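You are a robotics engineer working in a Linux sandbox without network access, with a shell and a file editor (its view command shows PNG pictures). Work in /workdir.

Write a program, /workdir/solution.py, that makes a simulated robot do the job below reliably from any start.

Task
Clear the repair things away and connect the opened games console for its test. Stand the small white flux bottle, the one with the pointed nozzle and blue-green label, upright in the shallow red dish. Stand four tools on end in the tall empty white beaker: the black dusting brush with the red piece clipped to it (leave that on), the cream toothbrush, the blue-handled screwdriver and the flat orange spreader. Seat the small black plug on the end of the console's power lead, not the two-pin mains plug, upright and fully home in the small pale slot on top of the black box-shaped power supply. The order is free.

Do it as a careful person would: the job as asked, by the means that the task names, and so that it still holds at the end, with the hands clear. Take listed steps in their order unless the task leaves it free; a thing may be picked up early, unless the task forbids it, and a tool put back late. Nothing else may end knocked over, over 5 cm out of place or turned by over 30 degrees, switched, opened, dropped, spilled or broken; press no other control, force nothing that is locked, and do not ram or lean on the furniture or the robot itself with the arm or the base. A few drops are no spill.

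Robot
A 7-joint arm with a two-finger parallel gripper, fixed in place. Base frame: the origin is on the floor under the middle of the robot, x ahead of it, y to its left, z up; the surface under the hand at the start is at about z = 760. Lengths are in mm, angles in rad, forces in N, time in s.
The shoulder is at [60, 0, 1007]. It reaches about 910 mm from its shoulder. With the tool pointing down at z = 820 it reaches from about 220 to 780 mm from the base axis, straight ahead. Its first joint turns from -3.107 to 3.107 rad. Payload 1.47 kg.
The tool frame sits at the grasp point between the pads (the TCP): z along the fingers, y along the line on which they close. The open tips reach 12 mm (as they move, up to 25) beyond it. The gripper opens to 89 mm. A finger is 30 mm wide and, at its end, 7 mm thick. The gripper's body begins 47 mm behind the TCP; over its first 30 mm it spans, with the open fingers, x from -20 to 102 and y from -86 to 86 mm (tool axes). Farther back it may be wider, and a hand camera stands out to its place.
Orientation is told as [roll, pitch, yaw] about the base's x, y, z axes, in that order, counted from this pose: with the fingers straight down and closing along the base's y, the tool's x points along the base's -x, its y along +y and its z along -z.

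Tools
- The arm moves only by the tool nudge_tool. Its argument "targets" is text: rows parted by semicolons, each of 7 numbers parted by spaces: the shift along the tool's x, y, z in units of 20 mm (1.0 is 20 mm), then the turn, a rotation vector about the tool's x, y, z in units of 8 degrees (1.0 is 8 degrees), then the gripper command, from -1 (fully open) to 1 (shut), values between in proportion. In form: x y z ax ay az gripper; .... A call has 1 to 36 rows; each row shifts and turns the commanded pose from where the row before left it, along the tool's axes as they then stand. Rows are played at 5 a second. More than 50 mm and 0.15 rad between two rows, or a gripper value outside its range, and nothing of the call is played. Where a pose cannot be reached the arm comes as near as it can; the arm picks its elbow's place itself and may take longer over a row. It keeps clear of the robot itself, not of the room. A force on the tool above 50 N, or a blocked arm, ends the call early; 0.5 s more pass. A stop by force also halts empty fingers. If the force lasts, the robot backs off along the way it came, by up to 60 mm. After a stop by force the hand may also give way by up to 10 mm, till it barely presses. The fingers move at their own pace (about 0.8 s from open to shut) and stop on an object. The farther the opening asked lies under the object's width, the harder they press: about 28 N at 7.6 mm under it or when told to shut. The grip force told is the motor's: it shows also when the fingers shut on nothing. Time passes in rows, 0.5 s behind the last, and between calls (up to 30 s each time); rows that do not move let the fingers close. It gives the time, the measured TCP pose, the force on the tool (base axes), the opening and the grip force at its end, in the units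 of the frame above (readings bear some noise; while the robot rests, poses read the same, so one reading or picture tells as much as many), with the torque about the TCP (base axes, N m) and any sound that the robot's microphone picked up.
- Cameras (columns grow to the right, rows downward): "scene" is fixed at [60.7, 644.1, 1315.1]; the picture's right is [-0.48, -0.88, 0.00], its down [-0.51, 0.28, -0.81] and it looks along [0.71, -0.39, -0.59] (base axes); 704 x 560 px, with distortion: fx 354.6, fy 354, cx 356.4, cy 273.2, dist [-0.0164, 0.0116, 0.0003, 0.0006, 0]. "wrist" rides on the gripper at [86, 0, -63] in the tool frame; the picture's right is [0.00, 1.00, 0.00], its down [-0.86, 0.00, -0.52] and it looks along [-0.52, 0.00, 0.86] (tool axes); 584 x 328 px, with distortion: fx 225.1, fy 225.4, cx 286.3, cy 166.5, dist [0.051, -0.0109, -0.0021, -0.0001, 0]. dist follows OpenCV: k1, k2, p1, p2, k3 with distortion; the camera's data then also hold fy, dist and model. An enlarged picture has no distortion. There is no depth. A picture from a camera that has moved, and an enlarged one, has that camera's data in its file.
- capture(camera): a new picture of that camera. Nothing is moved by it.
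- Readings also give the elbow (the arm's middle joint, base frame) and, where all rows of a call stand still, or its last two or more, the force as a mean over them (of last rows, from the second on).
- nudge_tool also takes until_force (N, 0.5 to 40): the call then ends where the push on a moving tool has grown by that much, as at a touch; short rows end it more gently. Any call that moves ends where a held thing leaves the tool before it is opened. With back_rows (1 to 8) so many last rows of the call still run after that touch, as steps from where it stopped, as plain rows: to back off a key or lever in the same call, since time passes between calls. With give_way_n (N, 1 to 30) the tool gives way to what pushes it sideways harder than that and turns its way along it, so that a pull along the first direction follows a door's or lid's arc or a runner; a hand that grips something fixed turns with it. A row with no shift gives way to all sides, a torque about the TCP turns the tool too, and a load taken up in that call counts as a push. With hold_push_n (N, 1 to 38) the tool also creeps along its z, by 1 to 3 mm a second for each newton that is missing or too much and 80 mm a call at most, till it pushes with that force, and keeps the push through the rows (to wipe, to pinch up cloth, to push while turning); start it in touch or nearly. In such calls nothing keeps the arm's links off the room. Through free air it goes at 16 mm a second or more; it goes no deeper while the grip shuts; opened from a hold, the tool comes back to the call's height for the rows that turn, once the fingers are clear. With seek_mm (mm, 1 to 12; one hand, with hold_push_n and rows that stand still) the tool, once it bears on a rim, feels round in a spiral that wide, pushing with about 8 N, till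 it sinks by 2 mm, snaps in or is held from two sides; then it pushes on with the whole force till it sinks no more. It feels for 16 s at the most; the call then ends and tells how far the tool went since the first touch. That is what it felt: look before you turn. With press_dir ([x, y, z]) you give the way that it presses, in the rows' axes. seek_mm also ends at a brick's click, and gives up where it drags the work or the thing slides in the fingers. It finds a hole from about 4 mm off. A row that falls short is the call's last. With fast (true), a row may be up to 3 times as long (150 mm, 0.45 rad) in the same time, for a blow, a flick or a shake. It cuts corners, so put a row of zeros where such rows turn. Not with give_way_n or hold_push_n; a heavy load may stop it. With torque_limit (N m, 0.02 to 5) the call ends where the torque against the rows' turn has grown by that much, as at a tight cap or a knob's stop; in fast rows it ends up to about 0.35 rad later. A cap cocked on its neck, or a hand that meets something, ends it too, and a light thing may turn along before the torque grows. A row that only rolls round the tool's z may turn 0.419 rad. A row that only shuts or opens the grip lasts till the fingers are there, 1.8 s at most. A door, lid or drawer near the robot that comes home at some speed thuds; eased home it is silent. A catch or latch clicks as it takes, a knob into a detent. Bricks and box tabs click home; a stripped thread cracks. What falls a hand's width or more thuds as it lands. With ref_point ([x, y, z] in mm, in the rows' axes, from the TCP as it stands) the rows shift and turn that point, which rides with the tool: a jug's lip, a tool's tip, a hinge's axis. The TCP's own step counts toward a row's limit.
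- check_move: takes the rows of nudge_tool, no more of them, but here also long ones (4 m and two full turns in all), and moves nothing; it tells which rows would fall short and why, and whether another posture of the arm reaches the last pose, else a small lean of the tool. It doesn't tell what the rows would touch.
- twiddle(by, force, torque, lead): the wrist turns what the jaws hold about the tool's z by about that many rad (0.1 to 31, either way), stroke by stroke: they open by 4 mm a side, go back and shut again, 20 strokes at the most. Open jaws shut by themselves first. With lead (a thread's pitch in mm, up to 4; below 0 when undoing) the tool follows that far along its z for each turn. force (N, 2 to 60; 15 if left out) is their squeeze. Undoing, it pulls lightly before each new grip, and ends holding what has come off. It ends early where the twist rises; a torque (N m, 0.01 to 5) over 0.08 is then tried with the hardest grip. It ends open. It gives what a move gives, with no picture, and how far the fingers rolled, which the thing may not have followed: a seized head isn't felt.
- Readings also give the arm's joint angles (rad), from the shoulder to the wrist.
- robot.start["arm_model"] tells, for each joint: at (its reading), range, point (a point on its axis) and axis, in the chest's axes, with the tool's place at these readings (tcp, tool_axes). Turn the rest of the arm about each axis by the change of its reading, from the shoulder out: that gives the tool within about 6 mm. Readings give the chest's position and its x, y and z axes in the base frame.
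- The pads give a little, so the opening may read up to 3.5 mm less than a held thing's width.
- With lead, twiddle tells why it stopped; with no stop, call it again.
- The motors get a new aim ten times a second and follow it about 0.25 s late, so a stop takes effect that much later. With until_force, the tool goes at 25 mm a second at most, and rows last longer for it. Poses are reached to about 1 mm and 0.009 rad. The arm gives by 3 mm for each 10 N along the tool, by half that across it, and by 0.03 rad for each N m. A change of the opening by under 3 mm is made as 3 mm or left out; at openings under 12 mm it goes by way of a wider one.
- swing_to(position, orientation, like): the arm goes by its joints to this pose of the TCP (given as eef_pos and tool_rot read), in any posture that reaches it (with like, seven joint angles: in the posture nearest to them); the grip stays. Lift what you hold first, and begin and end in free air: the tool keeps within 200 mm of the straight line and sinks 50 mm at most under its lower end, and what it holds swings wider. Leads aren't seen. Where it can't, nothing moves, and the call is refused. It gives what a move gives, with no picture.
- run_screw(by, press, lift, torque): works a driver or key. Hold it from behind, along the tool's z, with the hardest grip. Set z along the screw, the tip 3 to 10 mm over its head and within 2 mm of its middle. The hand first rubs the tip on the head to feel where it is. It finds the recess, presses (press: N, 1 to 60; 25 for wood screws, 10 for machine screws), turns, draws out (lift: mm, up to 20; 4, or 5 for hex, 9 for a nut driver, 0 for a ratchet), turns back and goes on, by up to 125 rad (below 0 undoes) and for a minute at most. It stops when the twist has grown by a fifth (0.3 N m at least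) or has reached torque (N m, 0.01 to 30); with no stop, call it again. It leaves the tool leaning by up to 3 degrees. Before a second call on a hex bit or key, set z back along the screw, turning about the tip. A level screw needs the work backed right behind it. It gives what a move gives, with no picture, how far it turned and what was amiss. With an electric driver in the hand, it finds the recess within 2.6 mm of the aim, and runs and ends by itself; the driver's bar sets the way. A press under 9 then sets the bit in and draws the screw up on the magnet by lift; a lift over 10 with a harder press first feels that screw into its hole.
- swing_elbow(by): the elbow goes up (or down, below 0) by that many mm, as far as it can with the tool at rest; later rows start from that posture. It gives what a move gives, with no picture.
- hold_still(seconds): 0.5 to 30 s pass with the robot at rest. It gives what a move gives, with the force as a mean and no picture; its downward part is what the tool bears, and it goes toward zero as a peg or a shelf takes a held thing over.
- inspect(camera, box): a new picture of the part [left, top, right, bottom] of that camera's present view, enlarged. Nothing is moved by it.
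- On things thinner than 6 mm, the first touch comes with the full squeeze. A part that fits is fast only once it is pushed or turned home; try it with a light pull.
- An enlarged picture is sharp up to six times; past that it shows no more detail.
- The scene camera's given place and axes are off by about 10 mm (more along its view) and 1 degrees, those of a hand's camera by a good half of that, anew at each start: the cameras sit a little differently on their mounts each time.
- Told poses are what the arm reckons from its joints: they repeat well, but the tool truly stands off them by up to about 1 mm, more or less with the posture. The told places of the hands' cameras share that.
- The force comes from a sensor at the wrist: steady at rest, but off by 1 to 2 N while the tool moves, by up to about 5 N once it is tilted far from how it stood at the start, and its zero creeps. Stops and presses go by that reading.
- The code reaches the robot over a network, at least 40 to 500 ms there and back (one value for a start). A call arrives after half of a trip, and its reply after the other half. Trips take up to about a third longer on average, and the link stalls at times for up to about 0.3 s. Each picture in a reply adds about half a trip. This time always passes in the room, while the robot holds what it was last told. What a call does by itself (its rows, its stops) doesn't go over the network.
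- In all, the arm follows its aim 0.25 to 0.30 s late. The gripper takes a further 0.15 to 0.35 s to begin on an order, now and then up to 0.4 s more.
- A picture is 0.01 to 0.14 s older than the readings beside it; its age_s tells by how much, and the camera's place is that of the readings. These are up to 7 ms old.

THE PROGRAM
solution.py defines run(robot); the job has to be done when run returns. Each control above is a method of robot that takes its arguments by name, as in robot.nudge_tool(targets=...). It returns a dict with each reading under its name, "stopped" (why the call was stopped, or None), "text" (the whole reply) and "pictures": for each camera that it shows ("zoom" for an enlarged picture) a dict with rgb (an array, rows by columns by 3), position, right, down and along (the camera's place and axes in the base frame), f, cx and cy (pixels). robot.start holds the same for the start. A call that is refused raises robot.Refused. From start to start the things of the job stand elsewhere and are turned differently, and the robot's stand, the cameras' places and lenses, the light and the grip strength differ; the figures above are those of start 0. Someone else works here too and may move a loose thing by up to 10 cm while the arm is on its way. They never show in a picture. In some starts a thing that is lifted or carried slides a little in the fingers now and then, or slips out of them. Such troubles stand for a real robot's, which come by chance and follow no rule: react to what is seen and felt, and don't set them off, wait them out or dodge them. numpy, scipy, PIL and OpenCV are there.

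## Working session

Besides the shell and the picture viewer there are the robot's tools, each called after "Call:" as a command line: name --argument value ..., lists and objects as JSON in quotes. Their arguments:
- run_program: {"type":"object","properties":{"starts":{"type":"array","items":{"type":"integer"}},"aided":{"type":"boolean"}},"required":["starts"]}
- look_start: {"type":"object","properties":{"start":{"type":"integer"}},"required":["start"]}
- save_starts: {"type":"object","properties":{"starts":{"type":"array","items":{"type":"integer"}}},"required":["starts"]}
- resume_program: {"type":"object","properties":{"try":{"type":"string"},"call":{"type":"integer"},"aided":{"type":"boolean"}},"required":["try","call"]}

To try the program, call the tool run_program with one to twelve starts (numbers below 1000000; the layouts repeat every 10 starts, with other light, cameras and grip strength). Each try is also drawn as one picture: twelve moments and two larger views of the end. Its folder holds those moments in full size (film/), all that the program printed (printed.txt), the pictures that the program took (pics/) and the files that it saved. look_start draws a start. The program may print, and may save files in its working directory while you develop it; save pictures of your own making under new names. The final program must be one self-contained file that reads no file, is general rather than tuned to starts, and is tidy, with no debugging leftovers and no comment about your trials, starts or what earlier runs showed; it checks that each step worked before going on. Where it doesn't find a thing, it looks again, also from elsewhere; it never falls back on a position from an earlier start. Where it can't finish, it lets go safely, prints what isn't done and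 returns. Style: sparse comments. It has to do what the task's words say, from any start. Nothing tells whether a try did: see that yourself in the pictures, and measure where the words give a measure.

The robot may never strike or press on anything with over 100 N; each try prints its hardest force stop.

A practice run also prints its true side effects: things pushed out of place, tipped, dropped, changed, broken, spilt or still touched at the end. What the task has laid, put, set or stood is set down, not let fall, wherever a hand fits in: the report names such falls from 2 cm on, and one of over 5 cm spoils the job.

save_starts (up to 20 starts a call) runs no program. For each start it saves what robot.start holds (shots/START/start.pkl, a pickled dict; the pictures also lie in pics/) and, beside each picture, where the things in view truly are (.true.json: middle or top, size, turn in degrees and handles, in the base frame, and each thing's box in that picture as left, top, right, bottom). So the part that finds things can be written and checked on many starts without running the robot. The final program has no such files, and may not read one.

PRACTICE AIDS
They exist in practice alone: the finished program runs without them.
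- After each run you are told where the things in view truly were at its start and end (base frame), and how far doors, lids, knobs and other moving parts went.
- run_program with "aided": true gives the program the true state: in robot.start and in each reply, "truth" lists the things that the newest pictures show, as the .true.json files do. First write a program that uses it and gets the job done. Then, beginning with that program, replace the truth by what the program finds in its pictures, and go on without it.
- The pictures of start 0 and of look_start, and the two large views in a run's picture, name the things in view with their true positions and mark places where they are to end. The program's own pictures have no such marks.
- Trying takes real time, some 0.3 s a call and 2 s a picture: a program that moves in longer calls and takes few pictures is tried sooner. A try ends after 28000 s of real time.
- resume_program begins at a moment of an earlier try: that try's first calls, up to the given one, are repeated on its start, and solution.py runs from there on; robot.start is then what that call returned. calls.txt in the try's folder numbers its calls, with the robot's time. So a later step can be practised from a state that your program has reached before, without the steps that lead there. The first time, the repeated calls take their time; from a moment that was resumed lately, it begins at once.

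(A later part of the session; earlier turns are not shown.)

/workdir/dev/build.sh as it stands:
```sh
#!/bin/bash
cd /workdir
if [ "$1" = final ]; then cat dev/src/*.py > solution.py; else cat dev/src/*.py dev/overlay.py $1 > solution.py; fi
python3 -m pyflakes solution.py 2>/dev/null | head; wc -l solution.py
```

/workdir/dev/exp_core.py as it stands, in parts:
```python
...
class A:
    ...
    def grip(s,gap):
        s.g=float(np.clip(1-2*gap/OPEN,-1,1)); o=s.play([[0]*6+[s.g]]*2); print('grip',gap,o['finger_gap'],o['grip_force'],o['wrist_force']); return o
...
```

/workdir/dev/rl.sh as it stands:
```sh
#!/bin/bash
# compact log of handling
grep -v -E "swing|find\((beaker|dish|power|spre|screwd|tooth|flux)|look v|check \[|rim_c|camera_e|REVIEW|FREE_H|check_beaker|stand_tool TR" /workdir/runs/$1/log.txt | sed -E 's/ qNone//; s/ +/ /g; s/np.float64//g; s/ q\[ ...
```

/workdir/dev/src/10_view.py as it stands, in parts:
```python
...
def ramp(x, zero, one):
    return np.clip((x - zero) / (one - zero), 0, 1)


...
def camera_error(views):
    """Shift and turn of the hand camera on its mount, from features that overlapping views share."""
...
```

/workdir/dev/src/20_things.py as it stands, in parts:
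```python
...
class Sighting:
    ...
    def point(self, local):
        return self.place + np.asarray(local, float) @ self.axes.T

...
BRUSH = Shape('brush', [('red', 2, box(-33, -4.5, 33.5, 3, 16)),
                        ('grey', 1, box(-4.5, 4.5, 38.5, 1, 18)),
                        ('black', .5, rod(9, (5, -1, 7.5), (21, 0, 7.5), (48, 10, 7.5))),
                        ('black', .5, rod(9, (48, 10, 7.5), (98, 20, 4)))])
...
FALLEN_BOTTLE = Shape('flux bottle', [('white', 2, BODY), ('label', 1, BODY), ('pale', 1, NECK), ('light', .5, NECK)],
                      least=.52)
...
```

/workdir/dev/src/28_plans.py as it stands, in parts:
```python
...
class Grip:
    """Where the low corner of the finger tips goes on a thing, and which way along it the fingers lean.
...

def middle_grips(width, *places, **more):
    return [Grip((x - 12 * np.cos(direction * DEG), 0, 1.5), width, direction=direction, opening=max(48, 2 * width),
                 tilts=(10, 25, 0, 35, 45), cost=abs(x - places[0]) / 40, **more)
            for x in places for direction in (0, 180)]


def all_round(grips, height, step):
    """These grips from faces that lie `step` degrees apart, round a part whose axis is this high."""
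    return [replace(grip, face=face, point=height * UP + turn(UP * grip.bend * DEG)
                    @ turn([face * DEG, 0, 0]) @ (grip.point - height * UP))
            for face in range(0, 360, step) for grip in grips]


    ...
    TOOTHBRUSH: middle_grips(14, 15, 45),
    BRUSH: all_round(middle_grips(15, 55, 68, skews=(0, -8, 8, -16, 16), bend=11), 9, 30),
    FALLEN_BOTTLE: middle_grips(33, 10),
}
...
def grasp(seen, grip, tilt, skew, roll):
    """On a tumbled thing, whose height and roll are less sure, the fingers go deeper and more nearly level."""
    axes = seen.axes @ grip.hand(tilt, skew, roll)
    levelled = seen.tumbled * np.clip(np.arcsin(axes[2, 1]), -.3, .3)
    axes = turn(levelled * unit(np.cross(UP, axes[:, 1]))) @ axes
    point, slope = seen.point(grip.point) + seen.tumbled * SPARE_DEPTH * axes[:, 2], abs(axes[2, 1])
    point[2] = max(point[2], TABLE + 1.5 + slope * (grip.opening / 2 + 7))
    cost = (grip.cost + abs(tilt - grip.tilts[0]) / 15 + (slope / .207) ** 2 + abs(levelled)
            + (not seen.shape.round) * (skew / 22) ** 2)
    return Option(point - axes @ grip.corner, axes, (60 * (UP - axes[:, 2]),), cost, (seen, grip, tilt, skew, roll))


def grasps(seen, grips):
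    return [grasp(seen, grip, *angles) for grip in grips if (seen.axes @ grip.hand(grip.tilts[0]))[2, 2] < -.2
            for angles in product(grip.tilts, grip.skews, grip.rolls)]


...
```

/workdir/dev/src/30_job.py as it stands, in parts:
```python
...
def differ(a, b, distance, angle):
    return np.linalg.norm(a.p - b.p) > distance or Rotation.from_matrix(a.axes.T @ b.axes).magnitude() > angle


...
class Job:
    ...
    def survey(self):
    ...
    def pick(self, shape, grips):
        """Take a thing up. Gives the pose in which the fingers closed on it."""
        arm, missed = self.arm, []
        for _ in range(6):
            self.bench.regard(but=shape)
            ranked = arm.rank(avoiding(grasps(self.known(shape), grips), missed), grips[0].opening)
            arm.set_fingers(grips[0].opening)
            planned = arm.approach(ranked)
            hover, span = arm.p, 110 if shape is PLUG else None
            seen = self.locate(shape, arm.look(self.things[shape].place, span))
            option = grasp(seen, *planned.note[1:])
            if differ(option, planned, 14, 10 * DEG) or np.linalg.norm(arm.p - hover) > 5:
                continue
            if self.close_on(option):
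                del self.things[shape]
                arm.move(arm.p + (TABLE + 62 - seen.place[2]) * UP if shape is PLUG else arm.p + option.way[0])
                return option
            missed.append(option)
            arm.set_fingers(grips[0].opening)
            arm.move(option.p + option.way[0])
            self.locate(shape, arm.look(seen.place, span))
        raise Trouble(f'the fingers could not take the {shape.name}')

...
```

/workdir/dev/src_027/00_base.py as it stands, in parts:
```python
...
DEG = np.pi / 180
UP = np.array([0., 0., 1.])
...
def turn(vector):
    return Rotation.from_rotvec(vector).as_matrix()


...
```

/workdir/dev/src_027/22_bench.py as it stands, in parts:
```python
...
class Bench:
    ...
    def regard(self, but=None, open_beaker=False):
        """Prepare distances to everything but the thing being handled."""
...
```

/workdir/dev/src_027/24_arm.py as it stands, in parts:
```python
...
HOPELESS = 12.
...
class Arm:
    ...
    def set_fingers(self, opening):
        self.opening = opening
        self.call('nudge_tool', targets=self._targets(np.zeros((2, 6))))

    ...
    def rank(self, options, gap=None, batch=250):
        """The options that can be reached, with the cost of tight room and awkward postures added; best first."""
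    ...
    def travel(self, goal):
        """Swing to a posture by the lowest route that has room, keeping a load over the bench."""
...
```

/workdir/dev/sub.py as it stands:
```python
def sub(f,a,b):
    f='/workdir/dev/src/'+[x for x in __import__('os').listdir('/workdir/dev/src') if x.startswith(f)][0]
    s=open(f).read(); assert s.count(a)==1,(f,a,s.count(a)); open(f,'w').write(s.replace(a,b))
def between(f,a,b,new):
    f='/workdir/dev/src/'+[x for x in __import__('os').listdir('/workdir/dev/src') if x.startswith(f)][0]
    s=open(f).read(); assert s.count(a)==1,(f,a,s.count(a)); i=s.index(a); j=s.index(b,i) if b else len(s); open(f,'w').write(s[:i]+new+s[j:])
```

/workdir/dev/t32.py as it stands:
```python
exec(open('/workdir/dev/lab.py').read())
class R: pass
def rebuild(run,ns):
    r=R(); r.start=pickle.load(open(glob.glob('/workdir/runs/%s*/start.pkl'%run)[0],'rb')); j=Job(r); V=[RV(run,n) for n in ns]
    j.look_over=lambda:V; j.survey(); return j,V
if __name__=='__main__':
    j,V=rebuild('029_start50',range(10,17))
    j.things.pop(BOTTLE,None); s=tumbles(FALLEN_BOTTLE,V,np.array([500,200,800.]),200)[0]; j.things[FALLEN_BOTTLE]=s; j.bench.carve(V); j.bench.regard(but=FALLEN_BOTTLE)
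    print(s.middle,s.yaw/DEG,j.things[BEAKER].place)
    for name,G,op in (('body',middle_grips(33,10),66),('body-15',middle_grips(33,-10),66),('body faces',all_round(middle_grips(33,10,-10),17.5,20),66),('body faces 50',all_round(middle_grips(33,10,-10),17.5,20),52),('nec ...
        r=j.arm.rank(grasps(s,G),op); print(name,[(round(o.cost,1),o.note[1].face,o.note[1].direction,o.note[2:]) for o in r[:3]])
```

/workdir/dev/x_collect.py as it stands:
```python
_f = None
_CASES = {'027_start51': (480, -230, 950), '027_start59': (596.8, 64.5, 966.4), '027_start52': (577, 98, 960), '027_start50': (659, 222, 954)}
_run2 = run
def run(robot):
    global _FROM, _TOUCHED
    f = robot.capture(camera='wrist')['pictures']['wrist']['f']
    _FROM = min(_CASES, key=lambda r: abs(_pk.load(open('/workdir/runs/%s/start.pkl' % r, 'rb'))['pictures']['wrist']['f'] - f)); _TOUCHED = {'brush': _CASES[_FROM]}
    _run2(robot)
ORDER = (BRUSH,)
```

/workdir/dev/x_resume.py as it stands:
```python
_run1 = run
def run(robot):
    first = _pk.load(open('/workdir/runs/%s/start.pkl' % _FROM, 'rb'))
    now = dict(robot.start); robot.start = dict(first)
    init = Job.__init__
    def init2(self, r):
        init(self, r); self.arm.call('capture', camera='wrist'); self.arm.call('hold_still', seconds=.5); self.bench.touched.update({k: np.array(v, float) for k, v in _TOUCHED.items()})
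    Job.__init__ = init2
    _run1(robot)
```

View /workdir/v/m.png

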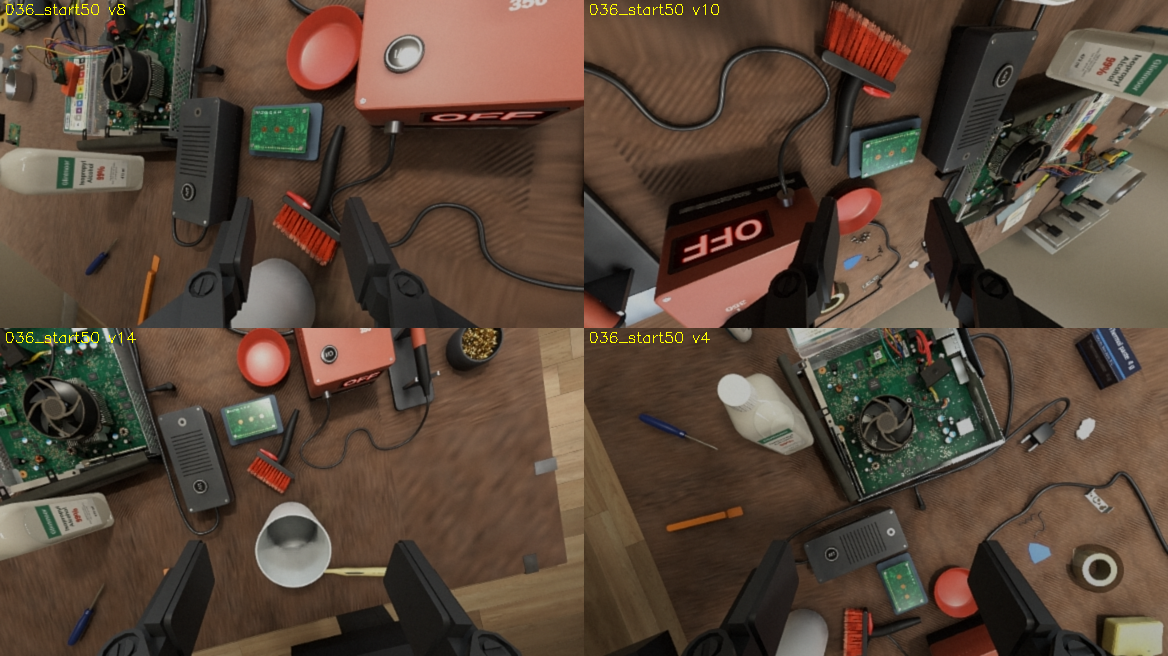

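```bash
cd /workdir && cat > dev/t33.py <<'EOF'
exec(open('/workdir/dev/t32.py').read().split("if __name__")[0])
j,V=rebuild('036_start50',range(1,8))
s=j.things[BRUSH]; print(s.place,s.yaw/DEG,s.score)
for label,s in (('first',s),('later',Sighting(BRUSH,np.array([572,136,760.]),turn(UP*-47*DEG)))):
    j.things[BRUSH]=s; j.bench.regard(but=BRUSH)
    for op in (48,36,30,26):
        for places in ((55,68),(38,),(82,)):
            G=[replace(g,opening=op) for g in all_round(middle_grips(15,*places,skews=(0,-8,8,-16,16),bend=11),9,180)]
            r=j.arm.rank(grasps(s,G),op); print(label,op,places,[(round(o.cost,1),o.note[1].face,o.note[1].direction,o.note[2:]) for o in r[:2]])
    for name,G in (('bar',[Grip((x,0,2),67.5,opening=81,direction=d,tilts=(0,10,20),skews=(0,-4,4)) for x in (-37,-20) for d in (0,)]+[Grip((-5,0,2),67.5,opening=81,direction=180,tilts=(0,10,20),skews=(0,-4,4))]),
                   ('across',[Grip((-14,y,2),38,opening=54,direction=d,tilts=(0,10,25),skews=(0,)) for y,d in ((-35,90),(35,270),(10,90),(-10,270))])):
        r=j.arm.rank(grasps(s,G),G[0].opening); print(label,name,[(round(o.cost,1),o.note[1].point,o.note[1].direction,o.note[2:]) for o in r[:2]])
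EOF
python3 dev/t33.py
```

```text
Traceback (most recent call last):
  File "/workdir/dev/t33.py", line 3, in <module>
    s=j.things[BRUSH]; print(s.place,s.yaw/DEG,s.score)
      ~~~~~~~~^^^^^^^
KeyError: Shape(name='brush', parts=[('red', 2, array([[-33. , -33.5,   3. ],
       [-33. , -33.5,  16. ],
       [-33. ,  33.5,   3. ],
       [-33. ,  33.5,  16. ],
       [ -4.5, -33.5,   3. ],
       [ -4.5, -33.5,  16. ],
       [ -4.5,  33.5,   3. ],
       [ -4.5,  33.5,  16. ]])), ('grey', 1, array([[ -4.5, -38.5,   1. ],
       [ -4.5, -38.5,  18. ],
       [ -4.5,  38.5,   1. ],
       [ -4.5,  38.5,  18. ],
       [  4.5, -38.5,   1. ],
       [  4.5, -38.5,  18. ],
       [  4.5,  38.5,   1. ],
       [  4.5,  38.5,  18. ]])), ('black', 0.5, array([[ 5.  ,  6.5 ,  9.  ],
       [ 5.  ,  5.5 , 12.75],
       [ 5.  ,  2.75, 15.5 ],
       [ 5.  , -1.  , 16.5 ],
       [ 5.  , -4.75, 15.5 ],
       [ 5.  , -7.5 , 12.75],
       [ 5.  , -8.5 ,  9.  ],
       [ 5.  , -7.5 ,  5.25],
       [ 5.  , -4.75,  2.5 ],
       [ 5.  , -1.  ,  1.5 ],
       [ 5.  ,  2.75,  2.5 ],
       [ 5.  ,  5.5 ,  5.25],
       [21.  ,  7.5 ,  9.  ],
       [21.  ,  6.5 , 12.75],
       [21.  ,  3.75, 15.5 ],
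       [21.  ,  0.  , 16.5 ],
       [21.  , -3.75, 15.5 ],
       [21.  , -6.5 , 12.75],
       [21.  , -7.5 ,  9.  ],
       [21.  , -6.5 ,  5.25],
       [21.  , -3.75,  2.5 ],
       [21.  , -0.  ,  1.5 ],
       [21.  ,  3.75,  2.5 ],
       [21.  ,  6.5 ,  5.25],
       [48.  , 17.5 ,  9.  ],
       [48.  , 16.5 , 12.75],
       [48.  , 13.75, 15.5 ],
       [48.  , 10.  , 16.5 ],
       [48.  ,  6.25, 15.5 ],
       [48.  ,  3.5 , 12.75],
       [48.  ,  2.5 ,  9.  ],
       [48.  ,  3.5 ,  5.25],
       [48.  ,  6.25,  2.5 ],
       [48.  , 10.  ,  1.5 ],
       [48.  , 13.75,  2.5 ],
       [48.  , 16.5 ,  5.25]])), ('black', 0.5, array([[48.  , 17.5 ,  9.  ],
       [48.  , 16.5 , 12.75],
       [48.  , 13.75, 15.5 ],
       [48.  , 10.  , 16.5 ],
       [48.  ,  6.25, 15.5 ],
       [48.  ,  3.5 , 12.75],
       [48.  ,  2.5 ,  9.  ],
       [48.  ,  3.5 ,  5.25],
       [48.  ,  6.25,  2.5 ],
       [48.  , 10.  ,  1.5 ],
       [48.  , 13.75,  2.5 ],
       [48.  , 16.5 ,  5.25],
       [98.  , 24.  ,  9.  ],
       [98.  , 23.46, 11.  ],
       [98.  , 22.  , 12.46],
       [98.  , 20.  , 13.  ],
       [98.  , 18.  , 12.46],
       [98.  , 16.54, 11.  ],
       [98.  , 16.  ,  9.  ],
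       [98.  , 16.54,  7.  ],
       [98.  , 18.  ,  5.54],
       [98.  , 20.  ,  5.  ],
       [98.  , 22.  ,  5.54],
       [98.  , 23.46,  7.  ]]))], round=False, least=0.45)
```

```bash
cd /workdir && python3 - <<'EOF'
s=open('dev/t33.py').read()
s=s.replace("j,V=rebuild('036_start50',range(1,8))\ns=j.things[BRUSH]; print(s.place,s.yaw/DEG,s.score)",
"""r=R(); r.start=pickle.load(open('/workdir/runs/036_start50/start.pkl','rb')); j=Job(r); V=[RV('036_start50',n) for n in range(1,8)]; camera_error(V)
j.look_over=lambda:V; j.survey(); s=j.things[BRUSH]; print(s.place,s.yaw/DEG,s.score)""")
open('dev/t33.py','w').write(s)
EOF
python3 dev/t33.py 2>&1 | head -40
```

```text
[565.43 104.44 760.  ] -23.13818731265321 0.48178230081551005
first 48 (55, 68) []
first 48 (38,) [(np.float64(3.4), 0, 0, (10, 16, 0)), (np.float64(4.9), 0, 0, (0, 16, 0))]
first 48 (82,) []
first 36 (55, 68) []
first 36 (38,) [(np.float64(3.4), 0, 0, (10, 16, 0)), (np.float64(5.3), 0, 0, (0, 16, 0))]
first 36 (82,) []
first 30 (55, 68) [(np.float64(9.7), 0, 0, (10, -16, 0))]
first 30 (38,) [(np.float64(3.7), 0, 0, (10, 16, 0)), (np.float64(5.5), 0, 0, (0, 16, 0))]
first 30 (82,) []
first 26 (55, 68) [(np.float64(7.9), 0, 0, (10, -16, 0)), (np.float64(11.0), 0, 0, (10, -8, 0))]
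first 26 (38,) [(np.float64(3.9), 0, 0, (10, 16, 0)), (np.float64(4.7), 0, 0, (10, 8, 0))]
first 26 (82,) [(np.float64(10.2), 0, 0, (10, -16, 0)), (np.float64(11.8), 0, 0, (10, -8, 0))]
first bar []
first across [(np.float64(5.9), (-14, 35, 2), 270, (25, 0, 0))]
later 48 (55, 68) []
later 48 (38,) []
later 48 (82,) []
later 36 (55, 68) []
later 36 (38,) []
later 36 (82,) []
later 30 (55, 68) []
later 30 (38,) []
later 30 (82,) [(np.float64(10.7), 0, 0, (10, -16, 0)), (np.float64(11.0), 0, 180, (10, 16, 0))]
later 26 (55, 68) []
later 26 (38,) [(np.float64(8.9), 0, 0, (25, -16, 0)), (np.float64(10.0), 0, 0, (25, -16, 0))]
later 26 (82,) [(np.float64(8.3), 0, 180, (10, 16, 0)), (np.float64(9.3), 0, 0, (10, -16, 0))]
later bar [(np.float64(3.9), (-20, 0, 2), 0, (0, 0, 0)), (np.float64(4.8), (-20, 0, 2), 0, (0, 4, 0))]
later across [(np.float64(4.0), (-14, 10, 2), 90, (0, 0, 0)), (np.float64(7.0), (-14, 10, 2), 90, (0, 0, 0))]
```

```bash
cd /workdir && cat > /tmp/e.py <<'EOF'
exec(open('/workdir/dev/sub.py').read())
sub('28','''def middle_grips(width, *places, **more):
    return [Grip((x - 12 * np.cos(direction * DEG), 0, 1.5), width, direction=direction, opening=max(48, 2 * width),
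                 tilts=(10, 25, 0, 35, 45), cost=abs(x - places[0]) / 40, **more)
''','''def middle_grips(width, *places, **more):
    return [Grip((x - 12 * np.cos(direction * DEG), 0, 1.5), width, direction=direction, tilts=(10, 25, 0, 35, 45),
                 cost=abs(x - places[0]) / 40, **more)
''')
sub('28','''middle_grips(15, 55, 68, skews=(0, -8, 8, -16, 16), bend=11), 9, 30),
    FALLEN_BOTTLE: middle_grips(33, 10),''','''middle_grips(15, 55, 68, 40, opening=34, skews=(0, -8, 8, -16, 16), bend=11), 9, 30),
    FALLEN_BOTTLE: middle_grips(33, 10, opening=66),''')
sub('28','''    cost = (grip.cost + abs(tilt - grip.tilts[0]) / 15 + (slope / .207) ** 2 + abs(levelled)
            + (not seen.shape.round) * (skew / 22) ** 2)
''','''    too_high = ramp((point - seen.point(grip.point))[2] / grip.width, .4, .7)
    cost = (grip.cost + abs(tilt - grip.tilts[0]) / 15 + (slope / .207) ** 2 + abs(levelled)
            + (not seen.shape.round) * (skew / 22) ** 2 + HOPELESS * too_high)
''')
EOF
python3 /tmp/e.py && dev/build.sh "dev/x_resume.py dev/x_collect.py"
```

```text
1688 solution.py
```

Call:
resume_program --try "027_start50" --call 80 --aided true

```text
start 50: the program ran to its end; ended at 1190 s after 545 calls; force stops 0; side effects: none; picture: runs/037_start50/film.png
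truly, at the start (base frame, mm): flux bottle middle [560.0, 663.0, 803.0], turned -145.0 degrees; screw dish top [740.0, 110.0, 764.0], turned -90.0 degrees; dusting brush middle [868.0, 241.0, 769.0], turned -81.0 degrees; water beaker middle [460.0, 138.0, 825.0], turned -8.0 degrees; toothbrush middle [349.0, 53.0, 767.0], turned -104.0 degrees; torx screwdriver middle [401.0, 537.0, 767.0], turned -45.0 degrees; paste spreader middle [378.0, 388.0, 764.0], turned -8.0 degrees; console lead plug middle [738.0, 277.0, 771.0], turned -89.0 degrees; console power supply middle [610.0, 255.0, 784.0], turned 180.0 degrees; alcohol bottle cap middle [574.0, 472.0, 924.0], turned -89.0 degrees; 12 V key middle [570.0, 258.0, 810.0], slid to -0.0 (shut 0.0, open 2.0); isopropyl alcohol bottle middle [574.0, 472.0, 844.0], turned -89.0 degrees
truly, at the end (base frame, mm): flux bottle middle [560.0, 663.0, 803.0], turned -145.0 degrees; screw dish top [740.0, 110.0, 764.0], turned -90.0 degrees; dusting brush middle [585.0, 95.0, 769.0], turned -116.0 degrees; water beaker middle [460.0, 138.0, 825.0], turned -8.0 degrees; toothbrush middle [349.0, 53.0, 767.0], turned -104.0 degrees; torx screwdriver middle [401.0, 537.0, 767.0], turned -45.0 degrees; paste spreader middle [378.0, 388.0, 764.0], turned -8.0 degrees; console lead plug middle [738.0, 277.0, 771.0], turned -89.0 degrees; console power supply middle [610.0, 255.0, 784.0], turned 180.0 degrees; 12 V key middle [570.0, 258.0, 810.0], slid to -0.0 (shut 0.0, open 2.0); keycap puller middle [572.0, 123.0, 780.0], turned -116.0 degrees; soldering iron lead middle [580.0, -6.0, 769.0]; soldering station power key middle [690.0, 28.0, 846.0], slid to -0.0 (shut 0.0, open 2.0); practice board middle [655.0, 155.0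, 770.0], turned -90.0 degrees; alcohol bottle cap middle [574.0, 472.0, 924.0], turned -89.0 degrees; temperature dial middle [732.0, -24.0, 853.0], turned to -120.0 degrees (shut -120.0, open 120.0)
truly, parts that move: 12 V key slides from 0 (shut) to 2 (open) mm: -0 at the start, -0 to -0 on the way, -0 at the end; soldering station power key slides from 0 (shut) to 2 (open) mm: -0 at the start, -0 to -0 on the way, -0 at the end; resistor box lid turns from 0 (shut) to 105 (open) degrees: -0 at the start, -0 to -0 on the way, -0 at the end; cooling fan rotor turns from 0 (shut) to 360 (open) degrees: -0 at the start, -0 to -0 on the way, -0 at the end; temperature dial turns from -120 (shut) to 120 (open) degrees: -120 at the start, -120 to -120 on the way, -120 at the end; brass wool slides from 0 (shut) to 12 (open) mm: -0 at the start, -0 to -0 on the way, -0 at the end
Trouble: the fingers could not take the brush.
Trouble: the fingers could not take the brush.
Trouble: the fingers could not take the brush.
Trouble: the fingers could not take the brush.
Trouble: the fingers could not take the brush.
Trouble: the fingers could not take the brush.
Trouble: the fingers could not take the brush.
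Trouble: the fingers could not take the brush.
Not done: brush.
```

```bash
cd /workdir && dev/rl.sh 037_start50 200 | head -44
```

```text
 #2 t177 hold_ [ 418.5 163.4 1036.4] F[0.4 0.1 0.1] gap 88.8
SURVEY (#2)
 #3 t178 nudge [ 418.5 163.4 1036.4] F[ 0.5 -0.1 0.1] gap 88.8
 find(brush [7]) -> brush@[565.3 104.5 760. ] yaw -23 pitch -0 sc 0.48 TRUE [594, 91, 772] yaw -113.0 tilt 4 z [760, 784]
SEARCH brush [ 480. -230. 950.]
 tumbles(brush [7]) -> [8]brush@[ 699.7 -105.9 772.3] yaw 170 pitch 37 sc 0.34 TUMBLED mid [ 687.8 -113.4 756.6] tilt 92 TRUE [594, 91, 772] yaw -113.0 tilt 4 z [760, 784]
 search -> brush@[565.3 104.5 760. ] yaw -23 pitch -0 sc 0.48 TRUE [594, 91, 772] yaw -113.0 tilt 4 z [760, 784]
STAND_TOOL brush (#24)
 brush_side() -> 8.63937979737193
 direct/turning [None, (5.7)]
PICK brush (#24)
 #25 t241 nudge [ 421.4 -262. 1073. ] F[0.6 0.4 0. ] gap 34.1
 chose opt [603.1 99.4 788.8] z[ 0.17 0.01 -0.98] cost 5.7 grip[27.5 5.3 1.5] face 0 dir 0 (10, 16, 0) of 10 no. 0
 find(brush [v8]) -> brush@[556.6 102.2 760. ] yaw -22 pitch -0 sc 0.53 TRUE [594, 91, 772] yaw -113.0 tilt 4 z [760, 784]
 #30 t248 nudge [589. 97.7 854.7] F[ 0.4 0.2 -0.5] gap 34.1
 #31 t251 nudge!3.5 [592.8 97.9 808.7] F[0.3 0.2 0.2] gap 34.1 STOP 
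 #32 t252 nudge [592. 98.6 810.3] F[ 0.5 0.2 -0.1] gap 34.1
 close_on(opt [594.5 97.8 788.8] z[ 0.17 0.02 -0.98] cost 0.9 grip[27.5 5.3 1.5] face 0 dir 0 (10, 16, 0)) -> False
 #33 t254 nudge [592.1 98.5 810.3] F[ 0.5 0. -0.1] gap 34.1
 #34 t255 nudge [583.8 96.2 908. ] F[ 0.5 0.2 -0.3] gap 34.1
 find(brush [v9]) -> brush@[553.9 108.2 760. ] yaw -28 pitch -0 sc 0.48 TRUE [587, 93, 769] yaw -119.0 tilt 0 z [760, 779]
 #36 t257 nudge [584.1 96.3 908. ] F[ 0.5 0.4 -0.1] gap 34.1
 chose opt [595.7 100. 786.6] z[ 0. 0. -1.] cost 2.4 grip[27.5 5.3 1.5] face 0 dir 0 (0, 16, 0) of 32 no. 0
 find(brush [v10]) -> None TRUE [587, 93, 769] yaw -119.0 tilt 0 z [760, 779]
 #40 t262 nudge [595.4 100.3 906.9] F[ 0.3 0.3 -0.2] gap 88.8
 find(brush [v11]) -> brush@[558.5 106.3 760. ] yaw -27 pitch -0 sc 0.62 TRUE [587, 93, 769] yaw -119.0 tilt 0 z [760, 779]
 #43 t267 nudge [ 507.6 120.7 1066.9] F[ 0.3 0.3 -0.3] gap 33.6
 chose opt [600.4 98.6 786.6] z[ 0. 0. -1.] cost 2.5 grip[27.5 5.3 1.5] face 0 dir 0 (0, 16, 0) of 30 no. 0
 find(brush [v12]) -> None TRUE [587, 93, 769] yaw -119.0 tilt 0 z [760, 779]
 #47 t272 nudge [600.3 98.4 906.8] F[0.1 0. 0. ] gap 88.8
 find(brush [v13]) -> brush@[558.5 106.6 760. ] yaw -27 pitch -0 sc 0.62 TRUE [587, 93, 769] yaw -119.0 tilt 0 z [760, 779]
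 #50 t276 nudge [ 512.4 118.9 1066.2] F[ 0.3 0. -0.1] gap 33.6
 chose opt [600.4 98.9 786.6] z[ 0. 0. -1.] cost 2.5 grip[27.5 5.3 1.5] face 0 dir 0 (0, 16, 0) of 27 no. 0
 find(brush [v14]) -> None TRUE [587, 93, 769] yaw -119.0 tilt 0 z [760, 779]
 #54 t281 nudge [600.3 99. 906.8] F[ 0.3 0.2 -0.4] gap 88.8
 find(brush [v15]) -> brush@[558.8 106.6 760. ] yaw -27 pitch -0 sc 0.61 TRUE [587, 93, 769] yaw -119.0 tilt 0 z [760, 779]
 #57 t286 nudge [ 511.8 119.6 1066.9] F[ 0.4 0.2 -0.2] gap 34.3
 chose opt [600.6 98.7 786.6] z[ 0. 0. -1.] cost 2.6 grip[27.5 5.3 1.5] face 0 dir 0 (0, 16, 0) of 28 no. 0
 find(brush [v16]) -> None TRUE [587, 93, 769] yaw -119.0 tilt 0 z [760, 779]
 #61 t290 nudge [600.8 98.9 906.8] F[ 0.3 0. -0.2] gap 88.3
 find(brush [v17]) -> brush@[559.3 108.1 760. ] yaw -28 pitch -0 sc 0.63 TRUE [587, 93, 769] yaw -119.0 tilt 0 z [760, 779]
 #64 t295 nudge [ 512. 119.4 1067.1] F[ 0.6 0.3 -0.3] gap 34.3
 chose opt [601. 99.6 786.6] z[ 0. 0. -1.] cost 3.1 grip[27.5 5.3 1.5] face 0 dir 0 (0, 16, 0) of 27 no. 0
 find(brush [v18]) -> None TRUE [587, 93, 769] yaw -119.0 tilt 0 z [760, 779]
```

```bash
cd /workdir && cat > /tmp/e.py <<'EOF'
exec(open('/workdir/dev/sub.py').read())
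sub('28','55, 68, 40, opening','55, 68, 44, opening')
sub('30','''            if differ(option, planned, 14, 10 * DEG) or np.linalg.norm(arm.p - hover) > 5:
                continue
''','''            if differ(option, planned, 14, 10 * DEG):
                continue
            if np.linalg.norm(arm.p - hover) > 5:
                arm.set_fingers(grips[0].opening)
                arm.travel(planned.posture)
''')
EOF
python3 /tmp/e.py && dev/build.sh "dev/x_resume.py dev/x_collect.py"
```

```text
1691 solution.py
```

Call:
resume_program --try "027_start50" --call 80 --aided true

```text
start 50: the program ran to its end; ended at 330 s after 75 calls; force stops 0; side effects: none; picture: runs/038_start50/film.png
truly, at the start (base frame, mm): flux bottle middle [560.0, 663.0, 803.0], turned -145.0 degrees; screw dish top [740.0, 110.0, 764.0], turned -90.0 degrees; dusting brush middle [868.0, 241.0, 769.0], turned -81.0 degrees; water beaker middle [460.0, 138.0, 825.0], turned -8.0 degrees; toothbrush middle [349.0, 53.0, 767.0], turned -104.0 degrees; torx screwdriver middle [401.0, 537.0, 767.0], turned -45.0 degrees; paste spreader middle [378.0, 388.0, 764.0], turned -8.0 degrees; console lead plug middle [738.0, 277.0, 771.0], turned -89.0 degrees; console power supply middle [610.0, 255.0, 784.0], turned 180.0 degrees; alcohol bottle cap middle [574.0, 472.0, 924.0], turned -89.0 degrees; 12 V key middle [570.0, 258.0, 810.0], slid to -0.0 (shut 0.0, open 2.0); isopropyl alcohol bottle middle [574.0, 472.0, 844.0], turned -89.0 degrees
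truly, at the end (base frame, mm): flux bottle middle [560.0, 663.0, 803.0], turned -145.0 degrees; screw dish top [740.0, 110.0, 764.0], turned -90.0 degrees; dusting brush middle [456.0, 140.0, 827.0], turned 19.0 degrees; water beaker middle [460.0, 138.0, 825.0], turned -8.0 degrees; toothbrush middle [349.0, 53.0, 767.0], turned -104.0 degrees; torx screwdriver middle [401.0, 537.0, 767.0], turned -45.0 degrees; paste spreader middle [378.0, 388.0, 764.0], turned -8.0 degrees; console lead plug middle [738.0, 277.0, 771.0], turned -89.0 degrees; console power supply middle [610.0, 255.0, 784.0], turned 180.0 degrees; keycap puller middle [439.0, 137.0, 854.0], turned 19.0 degrees; 12 V key middle [570.0, 258.0, 810.0], slid to -0.0 (shut 0.0, open 2.0); soldering iron lead middle [579.0, -4.0, 769.0]; soldering station power key middle [690.0, 28.0, 846.0], slid to -0.0 (shut 0.0, open 2.0); practice board middle [655.0, 155.0, 770.0], turned -90.0 degrees; temperature dial middle [732.0, -24.0, 853.0], turned to -120.0 degrees (shut -120.0, open 120.0); soldering station middle [720.0, 0.0, 802.0], turned -90.0 degrees
truly, parts that move: 12 V key slides from 0 (shut) to 2 (open) mm: -0 at the start, -0 to -0 on the way, -0 at the end; soldering station power key slides from 0 (shut) to 2 (open) mm: -0 at the start, -0 to -0 on the way, -0 at the end; resistor box lid turns from 0 (shut) to 105 (open) degrees: -0 at the start, -0 to -0 on the way, -0 at the end; near box latch turns from 0 (shut) to 90 (open) degrees: -0 at the start, -0 to -0 on the way, -0 at the end; cooling fan rotor turns from 0 (shut) to 360 (open) degrees: -0 at the start, -0 to -0 on the way, -0 at the end; temperature dial turns from -120 (shut) to 120 (open) degrees: -120 at the start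, -120 to -120 on the way, -120 at the end; brass wool slides from 0 (shut) to 12 (open) mm: -0 at the start, -0 to -0 on the way, -0 at the end
All done.
```

```bash
cd /workdir && dev/build.sh final && awk 'length>120{print FILENAME": "FNR}' solution.py; python3 - <<'EOF'
import ast,re,collections
src=open('/workdir/solution.py').read(); t=ast.parse(src)
words=collections.Counter(re.findall(r'[A-Za-z_]\w*',src))
names=set()
for n in ast.walk(t):
    if isinstance(n,(ast.FunctionDef,ast.ClassDef)): names.add(n.name)
    if isinstance(n,ast.Name) and isinstance(n.ctx,ast.Store): names.add(n.id)
    if isinstance(n,ast.Attribute) and isinstance(n.ctx,ast.Store): names.add(n.attr)
    if isinstance(n,ast.alias): names.add(n.asname or n.name)
print('once:',[n for n in names if words[n]<2])
for f in ast.walk(t):
    if isinstance(f,ast.FunctionDef):
        st={n.id for n in ast.walk(f) if isinstance(n,ast.Name) and isinstance(n.ctx,ast.Store)}|{a.arg for a in f.args.args}
        ld={n.id for n in ast.walk(f) if isinstance(n,ast.Name) and isinstance(n.ctx,ast.Load)}
        if st-ld-{'_','self'}: print(f.name,st-ld-{'_','self'})
for c in re.findall(r"^    '([a-z ]+)': lambda",src,re.M):
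    if src.count("'%s'"%c)<2: print('colour unused',c)
EOF
grep -n -E "open\(|truth|pickle|print\(|#" solution.py
```

```text
1556 solution.py
once: []
82:# ---------------------------------------------------------------- pictures
95:# Colour classes over log(red / green), log(green / blue) and log brightness relative to the bench.
261:# ---------------------------------------------------------------- things
528:# ---------------------------------------------------------------- room on the bench
622:# ---------------------------------------------------------------- arm
924:# ---------------------------------------------------------------- grips and goals
1075:# ---------------------------------------------------------------- the job
1077:# Azimuth, radius and height of the camera, the side it looks from and the tilt of the hand.
1104:    # looking
1279:    # handling
1373:        # The hand rolls only so far. From there a thing that stood on its edge sinks flat by itself.
1441:    # steps
1472:        # An early touch may be the dish's rim, so it only counts after a second look at the dish.
1525:            print(f'Trouble: {trouble}.')
1552:        print(f'Not done: {", ".join(left)}.' if left else 'All done.')
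```

```bash
cd /workdir && cp solution.py dev/solution_039.py && cp -r dev/src dev/src_039
```

```text
(no output)
```

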